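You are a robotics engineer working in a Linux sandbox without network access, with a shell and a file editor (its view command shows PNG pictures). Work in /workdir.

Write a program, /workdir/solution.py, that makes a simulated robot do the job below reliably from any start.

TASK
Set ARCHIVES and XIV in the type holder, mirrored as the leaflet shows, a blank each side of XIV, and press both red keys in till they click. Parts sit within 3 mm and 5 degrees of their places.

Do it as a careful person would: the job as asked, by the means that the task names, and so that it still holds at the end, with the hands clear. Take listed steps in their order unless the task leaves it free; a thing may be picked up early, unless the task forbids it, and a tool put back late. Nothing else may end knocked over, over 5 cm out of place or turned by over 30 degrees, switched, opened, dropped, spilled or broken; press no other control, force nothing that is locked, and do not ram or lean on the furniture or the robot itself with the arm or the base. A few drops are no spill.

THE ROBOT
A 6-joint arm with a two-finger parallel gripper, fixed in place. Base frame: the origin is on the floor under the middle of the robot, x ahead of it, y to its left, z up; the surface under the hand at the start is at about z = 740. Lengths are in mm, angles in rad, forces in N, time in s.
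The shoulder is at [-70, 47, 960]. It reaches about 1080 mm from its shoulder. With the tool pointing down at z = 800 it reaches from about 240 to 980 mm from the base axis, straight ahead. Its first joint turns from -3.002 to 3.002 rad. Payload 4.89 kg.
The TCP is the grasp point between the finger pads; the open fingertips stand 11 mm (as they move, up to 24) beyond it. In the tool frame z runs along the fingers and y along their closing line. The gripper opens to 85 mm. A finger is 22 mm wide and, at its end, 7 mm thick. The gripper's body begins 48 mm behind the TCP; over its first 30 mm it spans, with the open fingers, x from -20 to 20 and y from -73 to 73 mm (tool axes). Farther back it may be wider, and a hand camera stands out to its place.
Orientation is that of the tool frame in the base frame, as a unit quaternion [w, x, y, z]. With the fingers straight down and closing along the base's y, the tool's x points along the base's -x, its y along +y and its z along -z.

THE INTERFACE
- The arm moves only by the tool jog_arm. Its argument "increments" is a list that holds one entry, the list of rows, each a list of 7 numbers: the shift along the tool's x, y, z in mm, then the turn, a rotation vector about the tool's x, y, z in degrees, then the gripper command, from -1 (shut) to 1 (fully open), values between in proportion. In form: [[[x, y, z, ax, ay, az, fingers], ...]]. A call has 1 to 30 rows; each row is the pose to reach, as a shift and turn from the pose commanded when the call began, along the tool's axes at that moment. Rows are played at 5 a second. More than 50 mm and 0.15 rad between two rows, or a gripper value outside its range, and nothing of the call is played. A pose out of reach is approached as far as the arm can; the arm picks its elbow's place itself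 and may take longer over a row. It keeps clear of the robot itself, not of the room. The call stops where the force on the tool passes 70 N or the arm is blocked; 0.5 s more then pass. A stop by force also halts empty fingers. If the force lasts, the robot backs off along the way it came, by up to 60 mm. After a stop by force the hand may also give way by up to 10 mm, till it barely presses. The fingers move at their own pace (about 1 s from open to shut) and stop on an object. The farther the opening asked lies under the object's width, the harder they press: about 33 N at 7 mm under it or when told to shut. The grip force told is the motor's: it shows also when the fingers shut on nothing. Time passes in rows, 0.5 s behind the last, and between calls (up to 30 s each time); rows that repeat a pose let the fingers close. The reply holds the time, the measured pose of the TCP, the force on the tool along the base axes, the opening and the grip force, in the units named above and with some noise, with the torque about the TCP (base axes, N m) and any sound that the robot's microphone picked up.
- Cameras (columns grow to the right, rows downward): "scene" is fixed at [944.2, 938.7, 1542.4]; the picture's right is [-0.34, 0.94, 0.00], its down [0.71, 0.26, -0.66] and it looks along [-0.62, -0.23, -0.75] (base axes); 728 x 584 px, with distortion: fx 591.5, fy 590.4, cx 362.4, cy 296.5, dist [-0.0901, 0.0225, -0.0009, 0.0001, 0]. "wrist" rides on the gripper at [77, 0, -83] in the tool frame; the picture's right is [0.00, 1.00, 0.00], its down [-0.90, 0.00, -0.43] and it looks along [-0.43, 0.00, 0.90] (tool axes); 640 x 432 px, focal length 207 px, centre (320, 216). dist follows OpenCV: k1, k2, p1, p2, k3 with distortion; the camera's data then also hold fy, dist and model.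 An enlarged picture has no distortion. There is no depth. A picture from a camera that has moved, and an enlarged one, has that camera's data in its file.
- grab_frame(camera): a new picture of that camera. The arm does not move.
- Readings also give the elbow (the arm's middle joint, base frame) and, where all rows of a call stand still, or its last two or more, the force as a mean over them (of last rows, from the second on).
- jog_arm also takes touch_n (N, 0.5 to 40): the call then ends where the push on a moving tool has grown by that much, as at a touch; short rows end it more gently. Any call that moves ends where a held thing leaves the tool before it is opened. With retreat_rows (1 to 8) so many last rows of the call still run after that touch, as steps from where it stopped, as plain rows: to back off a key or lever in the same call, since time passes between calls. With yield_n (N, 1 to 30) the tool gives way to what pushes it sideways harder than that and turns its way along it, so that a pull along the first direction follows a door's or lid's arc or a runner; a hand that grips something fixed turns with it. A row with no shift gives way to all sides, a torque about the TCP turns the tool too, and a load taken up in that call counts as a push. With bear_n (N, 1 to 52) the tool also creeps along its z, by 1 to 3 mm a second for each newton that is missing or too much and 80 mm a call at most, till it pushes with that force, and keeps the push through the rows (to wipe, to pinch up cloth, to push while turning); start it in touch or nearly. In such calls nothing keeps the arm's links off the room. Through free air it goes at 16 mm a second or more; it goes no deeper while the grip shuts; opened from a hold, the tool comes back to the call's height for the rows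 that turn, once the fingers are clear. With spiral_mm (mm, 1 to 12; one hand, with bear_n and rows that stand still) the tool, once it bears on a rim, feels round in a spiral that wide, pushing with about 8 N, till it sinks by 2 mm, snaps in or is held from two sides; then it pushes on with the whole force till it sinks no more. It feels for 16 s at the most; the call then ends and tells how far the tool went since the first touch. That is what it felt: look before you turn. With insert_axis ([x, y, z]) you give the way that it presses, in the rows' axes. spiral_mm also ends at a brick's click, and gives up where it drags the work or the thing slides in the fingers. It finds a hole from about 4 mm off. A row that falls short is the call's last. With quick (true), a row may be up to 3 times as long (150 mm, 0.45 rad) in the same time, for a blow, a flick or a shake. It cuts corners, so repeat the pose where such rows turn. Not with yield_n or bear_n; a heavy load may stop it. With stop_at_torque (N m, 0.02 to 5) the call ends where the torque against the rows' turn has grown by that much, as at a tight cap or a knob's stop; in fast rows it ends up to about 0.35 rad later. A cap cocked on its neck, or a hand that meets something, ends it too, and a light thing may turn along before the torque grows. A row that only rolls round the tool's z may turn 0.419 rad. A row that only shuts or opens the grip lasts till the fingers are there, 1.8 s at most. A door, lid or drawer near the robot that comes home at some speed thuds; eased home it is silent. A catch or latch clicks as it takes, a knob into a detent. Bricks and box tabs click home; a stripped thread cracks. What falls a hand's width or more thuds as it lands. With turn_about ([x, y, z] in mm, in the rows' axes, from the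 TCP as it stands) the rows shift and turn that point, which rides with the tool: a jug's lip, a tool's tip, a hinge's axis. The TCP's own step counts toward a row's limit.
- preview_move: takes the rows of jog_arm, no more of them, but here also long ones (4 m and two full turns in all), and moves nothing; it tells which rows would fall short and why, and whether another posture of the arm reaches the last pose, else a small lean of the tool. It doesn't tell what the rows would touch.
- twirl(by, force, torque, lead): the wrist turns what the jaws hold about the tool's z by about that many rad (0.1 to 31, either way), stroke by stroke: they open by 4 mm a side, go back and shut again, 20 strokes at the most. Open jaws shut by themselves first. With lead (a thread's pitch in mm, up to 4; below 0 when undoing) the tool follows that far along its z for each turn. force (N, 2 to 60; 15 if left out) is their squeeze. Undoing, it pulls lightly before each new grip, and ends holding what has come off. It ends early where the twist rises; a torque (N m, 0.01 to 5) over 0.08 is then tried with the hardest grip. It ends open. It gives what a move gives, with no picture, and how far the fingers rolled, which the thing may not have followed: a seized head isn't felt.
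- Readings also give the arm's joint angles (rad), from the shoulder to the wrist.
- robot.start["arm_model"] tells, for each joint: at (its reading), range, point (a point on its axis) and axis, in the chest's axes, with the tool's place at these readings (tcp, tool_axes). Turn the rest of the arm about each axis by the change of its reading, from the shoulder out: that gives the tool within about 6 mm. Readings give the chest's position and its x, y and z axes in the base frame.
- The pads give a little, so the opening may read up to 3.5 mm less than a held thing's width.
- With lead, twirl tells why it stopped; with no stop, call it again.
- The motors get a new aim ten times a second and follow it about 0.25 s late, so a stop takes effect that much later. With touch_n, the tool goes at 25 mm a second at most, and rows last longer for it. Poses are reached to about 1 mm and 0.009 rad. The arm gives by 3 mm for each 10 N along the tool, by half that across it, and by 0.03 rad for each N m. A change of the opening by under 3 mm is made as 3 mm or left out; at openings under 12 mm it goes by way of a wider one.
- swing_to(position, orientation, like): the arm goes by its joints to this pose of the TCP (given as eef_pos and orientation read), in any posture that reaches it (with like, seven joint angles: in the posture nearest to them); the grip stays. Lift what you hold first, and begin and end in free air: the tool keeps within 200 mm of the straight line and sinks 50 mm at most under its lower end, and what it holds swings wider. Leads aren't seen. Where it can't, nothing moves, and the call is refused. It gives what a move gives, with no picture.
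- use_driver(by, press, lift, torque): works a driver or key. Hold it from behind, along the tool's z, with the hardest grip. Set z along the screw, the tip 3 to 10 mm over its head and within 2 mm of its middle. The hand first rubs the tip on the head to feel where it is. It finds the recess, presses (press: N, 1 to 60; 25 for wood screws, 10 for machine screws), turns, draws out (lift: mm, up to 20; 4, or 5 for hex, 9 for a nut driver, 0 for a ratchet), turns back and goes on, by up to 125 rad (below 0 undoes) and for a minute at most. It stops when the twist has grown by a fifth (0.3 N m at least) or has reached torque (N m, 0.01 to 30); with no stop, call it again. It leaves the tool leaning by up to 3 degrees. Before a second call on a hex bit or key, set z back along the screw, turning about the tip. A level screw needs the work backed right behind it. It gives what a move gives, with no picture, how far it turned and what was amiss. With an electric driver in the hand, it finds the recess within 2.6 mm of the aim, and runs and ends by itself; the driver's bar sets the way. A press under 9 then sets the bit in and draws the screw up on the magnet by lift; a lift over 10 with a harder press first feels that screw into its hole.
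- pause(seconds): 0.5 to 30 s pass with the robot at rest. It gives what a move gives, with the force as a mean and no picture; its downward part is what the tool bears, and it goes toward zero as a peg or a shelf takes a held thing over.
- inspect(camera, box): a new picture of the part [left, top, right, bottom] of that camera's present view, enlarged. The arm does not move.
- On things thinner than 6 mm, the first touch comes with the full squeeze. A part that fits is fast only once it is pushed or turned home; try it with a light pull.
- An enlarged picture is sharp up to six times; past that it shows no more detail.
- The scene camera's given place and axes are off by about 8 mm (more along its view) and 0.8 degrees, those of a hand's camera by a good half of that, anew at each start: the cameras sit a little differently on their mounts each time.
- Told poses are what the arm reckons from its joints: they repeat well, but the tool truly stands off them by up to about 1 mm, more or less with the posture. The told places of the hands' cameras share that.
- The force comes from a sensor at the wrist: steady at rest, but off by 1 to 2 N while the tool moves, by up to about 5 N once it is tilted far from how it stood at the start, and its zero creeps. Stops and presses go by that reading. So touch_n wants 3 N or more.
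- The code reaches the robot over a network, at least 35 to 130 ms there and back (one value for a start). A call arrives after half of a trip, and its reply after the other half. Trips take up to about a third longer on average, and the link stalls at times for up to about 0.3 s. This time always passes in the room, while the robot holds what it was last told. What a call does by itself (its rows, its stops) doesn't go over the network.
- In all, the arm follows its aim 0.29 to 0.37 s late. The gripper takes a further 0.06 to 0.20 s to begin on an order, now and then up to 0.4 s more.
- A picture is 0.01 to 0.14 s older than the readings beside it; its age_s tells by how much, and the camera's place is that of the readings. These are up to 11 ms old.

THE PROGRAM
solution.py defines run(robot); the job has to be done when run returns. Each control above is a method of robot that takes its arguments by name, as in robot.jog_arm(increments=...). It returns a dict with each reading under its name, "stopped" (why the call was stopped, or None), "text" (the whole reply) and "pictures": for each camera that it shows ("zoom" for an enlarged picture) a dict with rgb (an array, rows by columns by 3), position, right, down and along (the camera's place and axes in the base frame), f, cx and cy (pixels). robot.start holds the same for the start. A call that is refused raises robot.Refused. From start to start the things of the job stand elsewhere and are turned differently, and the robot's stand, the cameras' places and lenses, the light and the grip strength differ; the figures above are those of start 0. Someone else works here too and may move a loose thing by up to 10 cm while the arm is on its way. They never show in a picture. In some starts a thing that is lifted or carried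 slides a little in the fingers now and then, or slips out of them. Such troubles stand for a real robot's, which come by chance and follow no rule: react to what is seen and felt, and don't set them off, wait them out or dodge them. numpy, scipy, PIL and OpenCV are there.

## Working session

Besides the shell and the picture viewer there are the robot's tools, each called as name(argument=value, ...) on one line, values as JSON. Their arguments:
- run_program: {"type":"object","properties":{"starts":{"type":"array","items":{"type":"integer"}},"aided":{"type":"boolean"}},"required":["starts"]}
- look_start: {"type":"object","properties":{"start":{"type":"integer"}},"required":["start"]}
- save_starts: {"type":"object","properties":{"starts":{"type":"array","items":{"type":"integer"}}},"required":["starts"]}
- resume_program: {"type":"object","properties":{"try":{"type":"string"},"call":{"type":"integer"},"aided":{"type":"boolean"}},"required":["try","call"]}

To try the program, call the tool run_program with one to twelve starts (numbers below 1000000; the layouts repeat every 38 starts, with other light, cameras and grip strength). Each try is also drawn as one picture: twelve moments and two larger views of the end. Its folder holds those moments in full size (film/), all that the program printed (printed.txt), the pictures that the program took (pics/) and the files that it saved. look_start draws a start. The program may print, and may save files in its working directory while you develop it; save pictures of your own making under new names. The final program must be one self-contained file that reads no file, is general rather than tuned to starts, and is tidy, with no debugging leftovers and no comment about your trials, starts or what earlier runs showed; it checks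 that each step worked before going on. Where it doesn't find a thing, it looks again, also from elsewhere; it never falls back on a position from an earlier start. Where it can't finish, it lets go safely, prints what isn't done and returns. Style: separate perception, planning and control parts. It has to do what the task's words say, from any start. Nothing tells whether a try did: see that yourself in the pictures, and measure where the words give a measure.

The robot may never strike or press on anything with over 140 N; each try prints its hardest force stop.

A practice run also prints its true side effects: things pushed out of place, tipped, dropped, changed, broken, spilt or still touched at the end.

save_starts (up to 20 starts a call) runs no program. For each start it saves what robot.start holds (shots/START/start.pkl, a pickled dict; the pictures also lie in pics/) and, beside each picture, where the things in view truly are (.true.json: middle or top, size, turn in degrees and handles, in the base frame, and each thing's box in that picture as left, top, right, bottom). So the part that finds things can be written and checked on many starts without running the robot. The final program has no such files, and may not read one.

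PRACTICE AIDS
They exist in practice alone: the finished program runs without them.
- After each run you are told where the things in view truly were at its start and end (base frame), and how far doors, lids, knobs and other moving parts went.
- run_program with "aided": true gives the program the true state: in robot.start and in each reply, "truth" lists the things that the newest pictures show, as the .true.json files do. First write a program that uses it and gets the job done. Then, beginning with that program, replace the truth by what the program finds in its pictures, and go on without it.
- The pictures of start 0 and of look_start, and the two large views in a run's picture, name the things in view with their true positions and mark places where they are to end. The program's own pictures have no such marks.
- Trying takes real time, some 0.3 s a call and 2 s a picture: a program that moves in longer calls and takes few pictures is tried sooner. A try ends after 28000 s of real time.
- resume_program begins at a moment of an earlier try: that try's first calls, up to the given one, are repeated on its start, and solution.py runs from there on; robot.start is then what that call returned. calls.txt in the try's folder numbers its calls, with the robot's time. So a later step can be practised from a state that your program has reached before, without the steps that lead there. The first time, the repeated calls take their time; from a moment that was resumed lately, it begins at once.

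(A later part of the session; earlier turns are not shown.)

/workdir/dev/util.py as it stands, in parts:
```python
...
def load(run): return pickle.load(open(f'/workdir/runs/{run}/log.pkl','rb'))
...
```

```bash
cd /workdir && cat dev/x_trace.py dev/x_leaf.py dev/util.py dev/t_plan.py dev/mont.py; ls runs runs/* | head -80
```

```text
# ---- development only ----
import pickle, traceback, time as _time
np.set_printoptions(suppress=True, precision=2, linewidth=200)
class Logged:
    def __init__(self, robot):
        self._r, self.start, self.Refused, self.log, self.tag = robot, robot.start, robot.Refused, [], ''
        self.last = robot.start; self.n = 0; self.truth = None
    def __getattr__(self, name):
        def call(**kw):
            r = getattr(self._r, name)(**kw); self.n += 1
            if 'eef_pos' in r: self.last = r
            if r.get('truth'): self.truth = r['truth']
            for cam, p in (r.get('pictures') or {}).items():
                p = dict(p); p['rgb'] = cv2.imencode('.png', np.asarray(p['rgb']))[1]
                self.log.append(dict(tag=self.tag, n=self.n, cam=cam, pic=p, truth=r.get('truth'), read={k: v for k, v in self.last.items() if k not in ('pictures', 'arm_model', 'truth')}))
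                print(f'      #{self.n} pic {len(self.log) - 1}')
            if name == 'jog_arm':
                extra = [l for l in r['text'].splitlines() if not any(l.startswith(k) for k in ('time_s', 'eef_pos', 'orientation', 'force', 'wrist_torque', 'finger_gap', 'grasp_force', 'joint angles', 'elbow', 'chest', 'mean force', 'joints allow'))]
                print(f"      #{self.n} t={r['time_s']:.0f} rows={len(kw['increments'][0])} {({k: v for k, v in kw.items() if k != 'increments'}) or ''} pos={r['eef_pos']} F={r['force']} gap={r['finger_gap']} {r['stopped'] or ''} {' | '.join(extra)[:300]}")
            return r
        return call
def _fmt(x):
    if isinstance(x, Part): return f"{x.kind}@{x.position.round(1)} yaw {np.degrees(yaw_of(x.pose)):.1f} up {x.pose[2,:3].round(2)} sh {x.share:.2f} ev {x.evidence:.0f}"
    if isinstance(x, Transfer):
        lean = lambda T: round(np.degrees(np.arctan2(T[2, 0], -T[2, 2])))
        return f"T[{_fmt(x.part)} w{x.width} lean {lean(x.part.pose @ x.grasp)}>{lean(x.target @ x.grasp)} to {x.target[:3,3].round()} final {x.final} c{x.cost:.1f}]"
    if isinstance(x, View): return 'view'
    if isinstance(x, np.ndarray): return str(x[:3, 3].round(1)) if x.shape == (4, 4) else str(x.round(1))
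    if isinstance(x, (list, tuple)): return '(' + ','.join(map(_fmt, x[:6])) + ')' if not (x and isinstance(x[0], Box)) else 'boxes'
    if isinstance(x, float): return f'{x:.2f}'
    return str(x)[:40] if isinstance(x, (str, int, bool, type(None))) else ''
_state = {}
def _trace(owner, name, after=None, before=True):
    f = owner[name] if isinstance(owner, dict) else getattr(owner, name)
    def g(*a, **k):
        if before: print(f"{name}({', '.join(filter(None, map(_fmt, a)))})"); _state['robot'].tag = name
        try: r = f(*a, **k)
        except Trouble as e:
            print(f'!! {name}: {e}'); raise
        if after: print(f'   {name} ->', after(r, *a))
        return r
    if isinstance(owner, dict): owner[name] = g
    else: setattr(owner, name, g)
def _rel(pose, ref):
    d = inverse(ref) @ pose
    return f"d={d[:3,3].round(2)} r={np.degrees(Rotation.from_matrix(d[:3,:3]).as_rotvec()).round(1)}"
for _n in ('set_part', 'pick', 'insert', 'put_down', 'press_key'): _trace(Typesetter, _n)
_trace(Survey, 'search'); _trace(Survey, 'examine')
_trace(Survey, 'scan', lambda r, s, *a: ' '.join(p.kind for p in s.bench.loose()) + ' missing ' + str(s.bench.missing()))
_trace(Survey, 'find_bench', lambda r, s: f"mount {_rel(s.hand.mount, s.hand.told_mount)} holder {_fmt(s.bench.holder)} {np.degrees(yaw_of(s.bench.holder)):.1f} leaflet {_fmt(s.bench.leaflet)} trays {_fmt(s.bench.trays)} clutter {len(s.bench.clutter)}")
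_trace(globals(), 'identify', lambda r, *a: _fmt(r), False)
_trace(globals(), 'find_again', lambda r, p, *a: f'{p.kind} None' if r is None else f'{p.kind} {_rel(r.pose, p.pose)} sh {r.share:.2f}', False)
_trace(globals(), 'find_in_hand', lambda r, k, pose, *a: None if r is None else f'{_rel(r.pose, pose)} sh {r.share:.2f}', False)
_mh = Bench.move_holder
def _move_holder(self, pose): print('   holder', _rel(pose, self.holder)); _mh(self, pose)
Bench.move_holder = _move_holder
_line = Hand.line
def _l(self, pose, *a, **k):
    r = _line(self, pose, *a, **k); print('         err(tool)', _rel(self.tool, pose)); return r
Hand.line = _l
_init = Typesetter.__init__
def _i(self, hand): _init(self, hand); _state['setter'] = self
Typesetter.__init__ = _i
_run = run
def run(robot):
    robot = _state['robot'] = Logged(robot); t0 = _time.process_time()
    try: _run(robot)
    except Exception: traceback.print_exc(file=__import__('sys').stdout)
    finally:
        s = _state['setter']; b = s.bench
        print('CPU', round(_time.process_time() - t0), 'calls', robot.n, 'pics', len(robot.log))
        pickle.dump(dict(log=robot.log, mount=s.hand.mount, base=s.hand.arm.base, bench=(b.holder, b.leaflet, b.trays, [(c.pose, c.half) for c in b.clutter]), parts=[(p.kind, p.pose) for p in b.parts]), open('log.pkl', 'wb'))

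def run(robot):
    hand = Hand(robot); _state['setter'] = st = Typesetter(hand); sv = st.survey; sv.find_bench(); b = sv.bench; arm = hand.arm
    print('leaflet', b.leaflet[:3, 3], np.degrees(yaw_of(b.leaflet)))
    S = sheet_pose(b.leaflet); mid = apply(S, (0, 170, 0)); front = yaw_of(b.leaflet) - np.pi / 2
    corners = apply(S, [(-210, 306, 0), (210, 306, 0), (-210, 6, 0), (210, 6, 0)])
    def measure(azs):
        for az in azs:
            try: sv.look(mid, 330, tilted(front + az, 0.7))
            except Trouble as e: print(e); continue
            robot.tag = 'leafwide'; hand.view(); robot.tag = 'leafzoom'
            for c in corners[:4 if len(azs) > 1 else 2]: hand.view(cube_corners(c, 25))
    measure((-0.7, 0, 0.7))
    sheet = leaflet_boxes(b.leaflet)[0]
    def gap(q):
        c, r = arm.spheres(q[None]); d = sheet.distance(c[0]) - r; k = d.argmin()
        return d[k], k, apply(inverse(sheet_pose(b.leaflet)), c[0, k])
    rng = np.random.default_rng(1); wanted = {}
    for _ in range(3000):
        q = np.array([rng.uniform(0.3, 1.7), 1.0, rng.uniform(0.45, 1.3), rng.uniform(2.3, 3.3), 1.57, 0.5])
        while gap(q)[0] > 0 and q[1] < 1.7: q[1] += 0.02; q[3] += 0.02
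        d, k, p = gap(q); T = arm.tools(q[None])[0]
        if q[1] >= 1.7 or T[2, 3] < 830 or d < -10 or arm.room(q[None], b.clutter)[0] < 12 or abs(p[0]) > 190: continue
        name = ('upper' if k < 9 else 'elbow' if k < 16 else 'fore-a' if k < 23 else 'fore-b' if k < 35 else None)
        if name: wanted.setdefault(name, q)
    for name, q in sorted(wanted.items()):
        down = np.array([0, 1, 0, 1, 0, 0]); q = q.copy(); hi = q.copy()
        while gap(q)[0] < 16: q -= 0.002 * down
        while gap(hi)[0] < 60: hi -= 0.002 * down
        try: hand.travel(arm.tools(hi[None])[0], [x.grown(20) for x in b.tall_boxes()])
        except Trouble as e: print(name, e); continue
        hand.line(arm.tools(q[None])[0], step=10, hold=1)
        for i in range(22):
            d0 = gap(q)[0]
            while gap(q)[0] > d0 - 1.0 and q[1] < 1.8: q += 0.0003 * down
            hand.line(arm.tools(q[None])[0], hold=1)
            text = hand.reading['text']; d, k, p = gap(np.array(hand.joints))
            if 'leant' in text or hand.reading['stopped']:
                print('RESULT', name, 'CONTACT at model %.1f' % d, k, p, list(hand.joints), [l for l in text.splitlines() if 'leant' in l or 'block' in l]); break
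        else: print('RESULT', name, 'no contact down to %.1f' % d, k, p)
        hand.line(arm.tools(hi[None])[0], step=10, hold=1)
        _o = Bench.obstacles; Bench.obstacles = lambda self, without=None: [x.grown(15) for x in self.tall_boxes()]
        measure((0,)); Bench.obstacles = _o
_run = run
def run(robot):
    import sys, io
    robot = _state['robot'] = Logged(robot); out = sys.stdout; sys.stdout = buf = io.StringIO()
    try: _run(robot)
    except Exception: traceback.print_exc(file=sys.stdout)
    sys.stdout = out; open('trace.txt', 'w').write(buf.getvalue())
    print('\n'.join(l for l in buf.getvalue().splitlines() if 'RESULT' in l or 'leaflet' in l or 'Error' in l or 'leant' in l))
    s = _state['setter']; b = s.bench
    pickle.dump(dict(log=robot.log, mount=s.hand.mount, base=s.hand.arm.base, bench=(b.holder, b.leaflet, b.trays, [(c.pose, c.half) for c in b.clutter]), parts=[]), open('log.pkl', 'wb'))
import sys,pickle,json,os,time; sys.path.insert(0,'/workdir/dev')
from lib import *
from mont import montage
np.set_printoptions(suppress=True,precision=2,linewidth=180)
TOLD=pose_of(CAMERA_PLACE, rotation_by([0, -CAMERA_PITCH, 0]) @ rotation_by(np.pi / 2 * UP))
def load(run): return pickle.load(open(f'/workdir/runs/{run}/log.pkl','rb'))
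def wview(e,mount=TOLD):
    p=dict(e['pic'])
    if np.asarray(p['rgb']).ndim<3: p['rgb']=cv2.imdecode(p['rgb'],1)
    v=View(p); v.rgb=p['rgb']
    if e.get('cam')=='scene': return v
    v.tool=pose_of(e['read']['eef_pos'],(v.camera@inverse(TOLD))[:3,:3]); v.camera=v.tool@mount; v.hand=hand_boxes(v.tool,e['read']['finger_gap']); return v
def bench_of(D):
    H,Lf,Tr,Hm=D['bench']; return Bench(H,Lf,Tr,[Box(*b) for b in Hm])
def truth(s): return json.load(open(f'/workdir/shots/{s%38}/pics/000_scene.true.json'))['things']
def draw(v,pts,col=(0,255,0),im=None,k=1):
    im=cv2.resize(np.ascontiguousarray(v.rgb[...,::-1]),None,fx=k,fy=k,interpolation=cv2.INTER_CUBIC) if im is None else im
    for p in (v.project(pts)+.5)*k-.5:
        if abs(p).max()<1e4: cv2.circle(im,tuple(np.round(p).astype(int).tolist()),0 if k==1 else 1,col,-1)
    return im
def wire(box,n=40):
    c=box.corners(); return np.concatenate([np.linspace(c[i],c[j],n) for i in range(8) for j in range(i) if bin(i^j).count('1')==1])
from util import *
B=pickle.load(open('bench_all.pkl','rb')); arm=Kinematics([60,0,960])
def true_parts(s):
    P=[]
    for t in truth(s):
        n=t['name']
        if 'holder' in n: H=level_pose((*t['centre'][:2],758),np.radians(t['yaw'])); continue
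        kind=n.split()[1].upper() if 'letter' in n else 'blank' if 'blank' in n else 'key' if 'key' in n else None
        if kind is None: continue
        R=rotation_by(np.radians(t['yaw'])*UP)@(rotation_by([0,-np.pi/2,0]) if t['tilt']>45 else np.eye(3))
        P.append(Part(kind,resting_pose(kind,R,t['centre'],t['foot_top_z'][0])))
    return H,P
def lean(T): return round(np.degrees(np.arctan2(T[2,0],-T[2,2])))
if __name__=='__main__':
  for s in map(int,sys.argv[1:]):
    H,P=true_parts(s); _,Lf,Tr,Hm,_=B[s]
    if s not in (1,4,12,16,18,22,23,24):
        t=max(Tr,key=lambda t:abs(apply(inverse(Lf),t[:3,3])[0]-100)); t=min(Tr,key=lambda t:apply(inverse(Lf),t[:3,3])[0]); F=t if t[:3,0]@Lf[:3,0]<0 else t@level_pose((0,0,0),np.pi)
        Hm=[(b.pose,b.half) for b in (box_between(F,(168,-115,0),(340,115,90)),box_between(F,(200,-100,90),(340,100,130)))]
    bench=Bench(H,Lf@pose_of((2.8,-1.5,0)),Tr,[Box(*b) for b in Hm],P); loose=list(P); out=[]; t0=time.time()
    for line,i in [(0,i) for i in range(8)]+[(1,i) for i in range(5)]+[(0,8),(1,5)]:
        kind=LINES[line][i]; place=H@place_in_line(line,i); txt=kind
        for _ in range(4):
            plans=[p for q in loose if q.kind==kind and (p:=plan_transfer(arm,bench,q,place))]
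            if not plans: txt+=' FAIL'; q=[q for q in loose if q.kind==kind][0]; q.pose=place; loose.remove(q); break
            p=min(plans,key=lambda p:p.cost); room=lambda T: arm.room(arm.joints(T[None])[0],bench.tall_boxes())[0]; r=min(room(p.part.pose@p.grasp),room(p.target@p.grasp)); txt+=' (%s%d>%d%s)'%('' if p.square else 'SKEW ',lean(p.part.pose@p.grasp),lean(p.target@p.grasp),' r%.0f'%r if r<12 else '')
            p.part.pose=p.target
            if p.final and abs(p.target[2,2])<.9999: txt+='T'
            if p.final: p.part.pose=place; loose.remove(p.part); break
        out.append(txt if txt.count('(')>1 else txt.replace(' (0>0)',''))
    print(s,'%.0fs'%(time.time()-t0),'; '.join(out))
import sys,cv2,numpy as np
def montage(ims,cols,w=None):
    if w: ims=[cv2.resize(i,(w,int(i.shape[0]*w/i.shape[1])),interpolation=cv2.INTER_AREA) for i in ims]
    h=max(i.shape[0] for i in ims); ww=max(i.shape[1] for i in ims)
    rows=(len(ims)+cols-1)//cols
    o=np.zeros((rows*h,cols*ww,3),np.uint8)
    for k,i in enumerate(ims):
        if i.ndim==2: i=cv2.cvtColor(i,cv2.COLOR_GRAY2BGR)
        o[k//cols*h:k//cols*h+i.shape[0],k%cols*ww:k%cols*ww+i.shape[1]]=i
    return o
if __name__=='__main__':
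    cv2.imwrite(sys.argv[1],montage([cv2.imread(f) for f in sys.argv[4:]],int(sys.argv[2]),int(sys.argv[3])))
runs:
002_start1
003_start0
005_start0
006_start0
007_start0
008_start0
009_start0
010_start1
010_start12
010_start16
010_start18
010_start22
010_start23
010_start24
010_start4
011_start1
011_start12
011_start18
011_start4
012_start1
013_start39
013_start4
014_start22
014_start4
015_start22
015_start4
016_start22
016_start4

runs/002_start1:
pics

runs/003_start0:
calls.txt
film
film.png
pics
printed.txt
solution.py

runs/005_start0:
calls.txt
film
film.png
pics
printed.txt
solution.py

runs/006_start0:
calls.txt
film
film.png
pics
printed.txt
solution.py

runs/007_start0:
calls.txt
film
film.png
log.pkl
pics
printed.txt
solution.py

runs/008_start0:
calls.txt
film
film.png
log.pkl
pics
printed.txt
solution.py

runs/009_start0:
calls.txt
film
film.png
printed.txt
```

```bash
cd /workdir && grep -n "set_part\|press_key" runs/012_start1/printed.txt | head -30; sed -n '/set_part((0,0))/,/set_part((0,2))/p' runs/012_start1/printed.txt | cut -c1-220 | head -120
```

```text
60:set_part((0,0))
94:set_part((0,1))
128:set_part((0,2))
162:set_part((0,3))
196:set_part((0,4))
230:set_part((0,5))
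264:set_part((0,6))
298:set_part((0,7))
332:set_part((1,0))
368:set_part((1,1))
402:set_part((1,2))
436:set_part((1,3))
471:set_part((1,4))
505:set_part((0,8))
582:set_part((1,5))
685:press_key((0,8))
711:press_key((1,5))
set_part((0,0))
pick(T[A@[647.6 579.1 756.5] yaw -18.9 up [0. 0. 1.] sh 0.78 ev 63 w23.2 lean 0>0 to [396. 712. 759.] final True c1.5], (0,0))
      #45 t=75 rows=15  pos=[648.0, 579.3, 824.4] F=[-0.6, 0.0, -0.7] gap=30.4 
      #46 pic 25
   find_again -> A d=[0.57 0.3  0.  ] r=[ 0.   0.  -0.1] sh 1.00
      #47 t=76 rows=1  pos=[647.7, 579.8, 810.8] F=[0.2, -0.4, -0.1] gap=30.4 
         err(tool) d=[-0.35  0.72 -0.  ] r=[-0.4  0.1 -0.1]
      #48 t=78 rows=8 {'touch_n': 4} pos=[648.4, 578.8, 780.4] F=[0.3, 0.2, 0.1] gap=30.4 
         err(tool) d=[ 0.36 -0.26  0.4 ] r=[ 0.2 -0.1 -0.1]
      #49 t=80 rows=1  pos=[648.4, 578.8, 780.5] F=[0.2, 0.0, 0.4] gap=23.2 
      #50 t=81 rows=3  pos=[648.7, 578.8, 822.4] F=[-0.1, 0.1, -1.4] gap=23.2 
         err(tool) d=[-0.1  -0.28  0.1 ] r=[ 0. -0. -0.]
insert(T[A@[648.3 579.2 756.5] yaw -19.1 up [0. 0. 1.] sh 0.78 ev 63 w23.2 lean 0>0 to [396. 712. 759.] final True c1.5], (0,0))
      #51 t=84 rows=9  pos=[394.7, 715.3, 825.9] F=[0.6, -1.0, -1.4] gap=23.2 
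      #52 pic 26
   find_in_hand -> d=[0.3  0.24 0.11] r=[-0.3  0.1 -0.2] sh 0.95
   holder d=[ 0.32 -0.11  0.51] r=[ 0.   0.  -0.1]
      #53 t=86 rows=8 {'touch_n': 5} pos=[394.8, 715.2, 799.7] F=[0.5, -0.8, -1.0] gap=23.2 
         err(tool) d=[-0.52  0.36  0.14] r=[0.  0.3 0.1]
      #54 pic 27
   find_in_hand -> d=[ 0.02 -0.03 -0.12] r=[-0.3  0.1 -0.1] sh 0.91
   holder d=[ 0.05 -0.17 -0.13] r=[0. 0. 0.]
      #55 t=88 rows=3  pos=[394.4, 714.8, 795.9] F=[-0.6, 0.1, -1.6] gap=23.2 
         err(tool) d=[-0.29  0.15 -0.08] r=[-0.3 -0.1  0.2]
      #56 t=90 rows=6 {'touch_n': 6} pos=[395.2, 714.1, 784.0] F=[2.5, 1.3, -0.1] gap=23.2 
         err(tool) d=[-0.76 -0.81 -0.17] r=[ 0.2 -0.4 -0.2]
      #57 t=91 rows=3  pos=[396.2, 712.1, 783.6] F=[3.4, 3.7, -1.8] gap=23.2 
         err(tool) d=[-0.91  0.46  0.52] r=[ 0.2 -0.2 -0.1]
      #58 t=93 rows=1  pos=[396.2, 712.1, 783.6] F=[-0.3, -0.2, -0.9] gap=30.4 
      #59 t=95 rows=4  pos=[394.1, 711.5, 825.7] F=[-0.3, 0.1, -0.9] gap=30.4 
         err(tool) d=[ 1.52  0.05 -0.13] r=[-0.2  0.7 -0.1]
      #60 pic 28
   holder d=[-0.32  0.29  0.07] r=[ 0.  0. -0.]
   find_again -> A d=[0.17 0.12 0.  ] r=[0.  0.  0.4] sh 0.99
set_part((0,1))
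pick(T[R@[546.6 630.7 756.5] yaw -65.5 up [0. 0. 1.] sh 0.77 ev 60 w25.3 lean 0>0 to [387. 734. 760.] final True c1.7], (0,1))
      #61 t=99 rows=15  pos=[546.7, 630.3, 823.4] F=[-0.4, -0.5, -0.3] gap=33.5 
      #62 pic 29
   find_again -> R d=[0.15 0.54 0.  ] r=[0.  0.  0.2] sh 0.99
      #63 t=100 rows=1  pos=[546.4, 630.4, 810.6] F=[-0.2, -0.7, 0.1] gap=33.5 
         err(tool) d=[0.02 0.82 0.08] r=[-0.1  0.1  0. ]
      #64 t=102 rows=7 {'touch_n': 4} pos=[547.4, 631.0, 780.7] F=[-0.4, 0.0, -0.4] gap=33.5 
         err(tool) d=[-0.11 -0.34 -0.02] r=[-0.1  0.1  0. ]
      #65 t=103 rows=1  pos=[547.3, 631.0, 780.8] F=[-0.5, -0.2, 0.2] gap=25.1 
      #66 t=105 rows=3  pos=[547.0, 630.8, 822.5] F=[-0.7, -0.6, -1.8] gap=25.1 
         err(tool) d=[0.06 0.36 0.3 ] r=[ 0.  -0.   0.1]
insert(T[R@[547.1 630.8 756.5] yaw -65.3 up [0. 0. 1.] sh 0.77 ev 60 w25.3 lean 0>0 to [387. 734. 760.] final True c1.7], (0,1))
      #67 t=107 rows=7  pos=[386.7, 736.3, 826.4] F=[-0.1, -0.8, -1.5] gap=25.1 
      #68 pic 30
   find_in_hand -> d=[-0.45  0.3  -0.22] r=[-0.   0.2 -0. ] sh 0.93
   holder d=[ 0.04  0.51 -0.41] r=[0.  0.  0.1]
      #69 t=109 rows=8 {'touch_n': 5} pos=[386.7, 736.6, 800.1] F=[0.1, -0.4, -1.3] gap=25.1 
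         err(tool) d=[ 0.19 -0.13 -0.1 ] r=[ 0.3  0.1 -0.1]
      #70 pic 31
   find_in_hand -> d=[ 0.15  0.02 -0.1 ] r=[-0.  -0.1 -0.1] sh 0.99
   holder d=[ 0.06  0.11 -0.13] r=[ 0.   0.  -0.1]
      #71 t=111 rows=4  pos=[386.5, 737.1, 795.9] F=[-0.7, -0.7, -0.8] gap=25.1 
         err(tool) d=[-0.31 -0.11  0.07] r=[-0.1  0.3 -0.1]
      #72 t=113 rows=5 {'touch_n': 6} pos=[386.3, 737.0, 783.7] F=[-0.4, -0.9, -1.3] gap=25.1 
         err(tool) d=[-0.29  0.11  0.27] r=[-0.3 -0.3 -0.1]
      #73 t=114 rows=4  pos=[387.3, 733.9, 784.7] F=[-1.6, 1.8, -1.2] gap=25.1 
         err(tool) d=[-0.55  0.37 -0.43] r=[ 0.3  0.  -0.1]
      #74 t=116 rows=1  pos=[387.7, 733.4, 784.5] F=[-0.2, -0.1, -0.3] gap=32.9 
      #75 t=118 rows=4  pos=[387.5, 733.0, 827.1] F=[0.1, -0.5, -0.5] gap=32.9 
         err(tool) d=[ 0.41  0.06 -0.6 ] r=[-0. -0. -0.]
      #76 pic 32
   holder d=[-0.08 -0.13  0.11] r=[ 0.  0. -0.]
   find_again -> R d=[0.17 0.03 0.  ] r=[0.  0.  0.2] sh 0.99
set_part((0,2))
```

```bash
cd /workdir && tail -75 runs/012_start1/printed.txt | cut -c1-220; python3 - <<'E'
import json
for s in (0,4,22):
    t=json.load(open(f'/workdir/shots/{s}/pics/000_scene.true.json'))['things']
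    print(s)
    for x in t: print('  ',x['name'],[round(v) for v in x['centre']],round(x['yaw']),round(x['tilt']))
E
```

```text
      #341 t=602 rows=3  pos=[8.3, 579.3, 822.4] F=[-0.8, -0.2, -0.5] gap=24.8 
         err(tool) d=[0.2 0.1 0. ] r=[-0.1 -0.5 -0. ]
insert(T[key@[ 12.6 579.3 759. ] yaw -0.5 up [0. 0. 1.] sh 0.94 ev 66 w25.0 lean 0>0 to [290. 840. 762.] final True c1.8], (1,5))
      #342 t=605 rows=12  pos=[287.6, 844.6, 826.5] F=[0.0, -0.5, -0.7] gap=24.8 
      #343 pic 97
   find_in_hand -> d=[-0.2   0.22  0.11] r=[-0.   0.8 -0.1] sh 0.93
   holder d=[ 0.01  0.41 -0.21] r=[ 0.   0.  -0.1]
      #344 t=607 rows=8 {'touch_n': 5} pos=[288.2, 845.7, 799.3] F=[0.2, 0.4, -0.3] gap=24.8 
         err(tool) d=[-0.93  0.03 -0.35] r=[-0.  -0.1  0.1]
      #345 pic 98
   find_in_hand -> d=[0.16 0.03 0.14] r=[ 0.  -0.1  0. ] sh 0.90
   holder d=[-0.34 -0.01 -0.03] r=[0. 0. 0.]
      #346 t=609 rows=4  pos=[288.9, 844.7, 794.4] F=[0.3, 0.2, 0.2] gap=24.8 
         err(tool) d=[ 0.72 -0.28  0.4 ] r=[ 0.  -0.   0.1]
      #347 t=611 rows=5 {'touch_n': 6} pos=[288.3, 845.4, 784.9] F=[0.1, -1.0, 4.4] gap=24.8 
         err(tool) d=[-0.13  0.   -2.11] r=[-0.2  0.1 -0.1]
      #348 t=612 rows=1  pos=[288.3, 845.4, 784.9] F=[0.1, 0.0, 0.6] gap=31.6 
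      #349 t=614 rows=4  pos=[287.8, 846.2, 824.8] F=[0.1, 0.1, 0.3] gap=31.6 
         err(tool) d=[-0.4   0.37  2.09] r=[0. 0. 0.]
      #350 pic 99
   holder d=[ 0.35 -0.12 -0.21] r=[0.  0.  0.1]
   find_again -> key d=[-1.06  0.13  0.  ] r=[ 0.   0.  -0.3] sh 0.92
press_key((0,8))
      #351 t=616 rows=6  pos=[334.0, 862.5, 829.9] F=[0.1, 0.3, -0.5] gap=0.0 
      #352 t=619 rows=12 {'touch_n': 4} pos=[334.3, 862.9, 802.0] F=[0.3, -0.7, 0.4] gap=0.0 stopped in row 12: the force on the tool changed by as much as was asked; the commanded pose now lies on the row's line, as far
         err(tool) d=[-0.67 -0.41 -5.3 ] r=[ 0.1  0.2 -0.1]
      #353 t=621 rows=6  pos=[334.2, 863.0, 801.7] F=[-0.2, -0.8, 4.6] gap=0.0  | the upper arm leant on something, up to 8 N
         err(tool) d=[-0.12  0.05 -2.7 ] r=[ 0.1 -0.1  0. ]
      #354 t=623 rows=6  pos=[334.5, 863.0, 801.5] F=[0.0, -1.0, 10.2] gap=0.0  | the upper arm leant on something, up to 6 N
         err(tool) d=[ 0.12 -0.29 -2.8 ] r=[ 0.1 -0.1 -0.1]
      #355 t=625 rows=6  pos=[334.3, 862.6, 800.3] F=[-0.4, -3.2, 13.2] gap=0.0  | the upper arm leant on something, up to 6 N | heard: snap
         err(tool) d=[ 0.29  0.33 -1.8 ] r=[-0.1  0.1 -0. ]
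      #356 t=627 rows=6  pos=[334.3, 862.6, 800.3] F=[-0.8, -3.8, 18.5] gap=0.0  | the upper arm leant on something, up to 6 N
         err(tool) d=[ 0.01 -0.01 -3.  ] r=[ 0.1 -0.1  0. ]
      #357 t=629 rows=6  pos=[334.3, 862.7, 800.2] F=[-1.2, -5.0, 23.5] gap=0.0  | the upper arm leant on something, up to 5 N
         err(tool) d=[-0.09 -0.05 -2.9 ] r=[0. 0. 0.]
      #358 t=631 rows=6  pos=[334.3, 862.6, 800.2] F=[-0.3, -3.9, 29.1] gap=0.0  | the upper arm leant on something, up to 5 N
         err(tool) d=[ 0.1   0.02 -3.  ] r=[ 0.2 -0.1  0.1]
      #359 t=633 rows=6  pos=[334.2, 862.6, 800.2] F=[-0.6, -4.9, 34.0] gap=0.0 
         err(tool) d=[-0.04  0.07 -3.  ] r=[ 0.1  0.1 -0. ]
      #360 t=634 rows=6  pos=[334.2, 862.6, 800.2] F=[-1.2, -5.9, 39.2] gap=0.0 
         err(tool) d=[ 0.   -0.03 -3.  ] r=[0. 0. 0.]
      #361 t=636 rows=6  pos=[334.2, 862.6, 800.2] F=[-2.2, -7.2, 44.2] gap=0.0 
         err(tool) d=[ 0.   -0.03 -3.  ] r=[ 0.1 -0.1  0. ]
      #362 t=638 rows=6  pos=[334.2, 862.6, 800.2] F=[-2.6, -8.5, 49.1] gap=0.0 
         err(tool) d=[-0.   -0.03 -3.  ] r=[-0.  0. -0.]
      #363 t=640 rows=3  pos=[334.5, 861.9, 813.7] F=[0.0, -0.5, 0.0] gap=0.0  | the upper arm leant on something, up to 5 N
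         err(tool) d=[ 0.33 -0.21 28.  ] r=[-0.7 -0.1  0.4]
press_key((1,5))
      #364 t=642 rows=6  pos=[289.4, 842.6, 828.9] F=[0.5, -0.3, -0.4] gap=0.0  | the upper arm leant on something, up to 8 N
      #365 t=645 rows=11 {'touch_n': 4} pos=[289.0, 843.2, 801.7] F=[-0.4, -0.1, 0.9] gap=0.0 stopped in row 11: the force on the tool changed by as much as was asked; the commanded pose now lies on the row's line, as fa
         err(tool) d=[ 0.03  0.18 -5.  ] r=[ 0.  -0.   0.2]
      #366 t=646 rows=6  pos=[289.1, 843.3, 801.5] F=[-0.6, -0.7, 5.8] gap=0.0 
         err(tool) d=[-0.05 -0.13 -2.8 ] r=[ 0.1 -0.1 -0. ]
      #367 t=648 rows=6  pos=[289.4, 843.4, 801.3] F=[-1.2, -2.1, 10.4] gap=0.0 
         err(tool) d=[ 0.02 -0.32 -2.8 ] r=[ 0.  0. -0.]
      #368 t=650 rows=6  pos=[289.3, 843.1, 800.3] F=[-1.7, -4.0, 14.9] gap=0.0  | heard: snap
         err(tool) d=[ 0.24  0.2  -2.  ] r=[ 0.  0. -0.]
      #369 t=652 rows=6  pos=[289.3, 843.1, 800.2] F=[-2.5, -5.3, 19.8] gap=0.0 
         err(tool) d=[-0.  -0.  -2.9] r=[ 0.2  0.  -0.1]
      #370 t=654 rows=6  pos=[289.3, 843.2, 800.2] F=[-2.9, -6.7, 25.5] gap=0.0 
         err(tool) d=[-0.09 -0.05 -3.  ] r=[-0.1 -0.1  0.1]
      #371 t=656 rows=6  pos=[289.3, 843.2, 800.2] F=[-3.8, -8.1, 30.6] gap=0.0 
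         err(tool) d=[-0.01 -0.01 -3.  ] r=[ 0.2  0.  -0. ]
      #372 t=658 rows=6  pos=[289.3, 843.2, 800.2] F=[-4.4, -9.3, 35.8] gap=0.0 
         err(tool) d=[-0.01 -0.02 -3.  ] r=[0. 0. 0.]
      #373 t=660 rows=6  pos=[289.3, 843.3, 800.2] F=[-5.0, -11.0, 40.8] gap=0.0 
         err(tool) d=[-0.1  -0.06 -3.  ] r=[0. 0. 0.]
      #374 t=662 rows=6  pos=[289.3, 843.3, 800.2] F=[-5.6, -12.2, 45.7] gap=0.0 
         err(tool) d=[-0.01 -0.02 -3.  ] r=[0. 0. 0.]
      #375 t=664 rows=6  pos=[289.3, 843.3, 800.1] F=[-6.3, -13.8, 51.2] gap=0.0 
         err(tool) d=[-0.   -0.02 -2.9 ] r=[0. 0. 0.]
      #376 t=666 rows=3  pos=[289.4, 843.3, 812.2] F=[-0.2, 0.5, -1.1] gap=0.0 
         err(tool) d=[ 0.09 -0.23 29.5 ] r=[-0.3  0.1 -0.3]
CPU 101 calls 376 pics 100
0
   type holder [392, 766, 749] 103 0
   letter a type [720, 575, 757] 180 0
   letter r type [672, 688, 757] -104 0
   letter c type [655, 575, 757] 180 0
   letter h type [720, 630, 757] 180 0
   letter i type [623, 675, 757] 16 0
   letter v type [162, 575, 757] 180 0
   letter e type [571, 570, 757] -2 0
   letter s type [679, 641, 757] -62 0
   blank spacer [185, 685, 755] 180 0
   letter x type [54, 575, 757] 180 0
   letter i type [590, 630, 757] 180 0
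   letter v type [108, 575, 757] 180 0
   blank spacer [57, 689, 755] -26 0
   red locking key [195, 638, 753] 60 90
   red locking key [67, 637, 753] -57 90
4
   type holder [343, 801, 749] 4 0
   letter a type [680, 689, 757] -168 0
   letter r type [594, 784, 757] -168 0
   letter c type [617, 676, 757] -168 0
   letter h type [643, 744, 757] -75 0
   letter i type [724, 790, 752] -2 0
   letter v type [10, 736, 757] 4 0
   letter e type [528, 653, 757] 162 0
   letter s type [511, 754, 757] 119 0
   blank spacer [135, 785, 755] 180 0
   letter x type [4, 675, 757] 180 0
   letter i type [542, 716, 757] -168 0
   letter v type [105, 683, 757] 165 0
   blank spacer [35, 785, 755] 180 0
   red locking key [137, 731, 753] 161 90
   red locking key [173, 734, 753] -21 90
22
   type holder [840, 453, 749] -100 0
   letter a type [972, 65, 757] 60 0
   letter r type [953, 192, 757] 164 0
   letter c type [905, 120, 757] 135 0
   letter h type [990, 113, 757] 135 0
   letter i type [872, 227, 757] -30 0
   letter v type [556, 469, 757] 135 0
   letter e type [859, 166, 757] 135 0
   letter s type [909, 257, 757] -172 0
   blank spacer [651, 530, 755] 135 0
   letter x type [535, 565, 757] -44 0
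   letter i type [944, 141, 757] -59 0
   letter v type [473, 554, 757] 92 0
   blank spacer [540, 624, 755] 45 0
   red locking key [643, 462, 753] 152 90
   red locking key [591, 590, 753] 104 90
```

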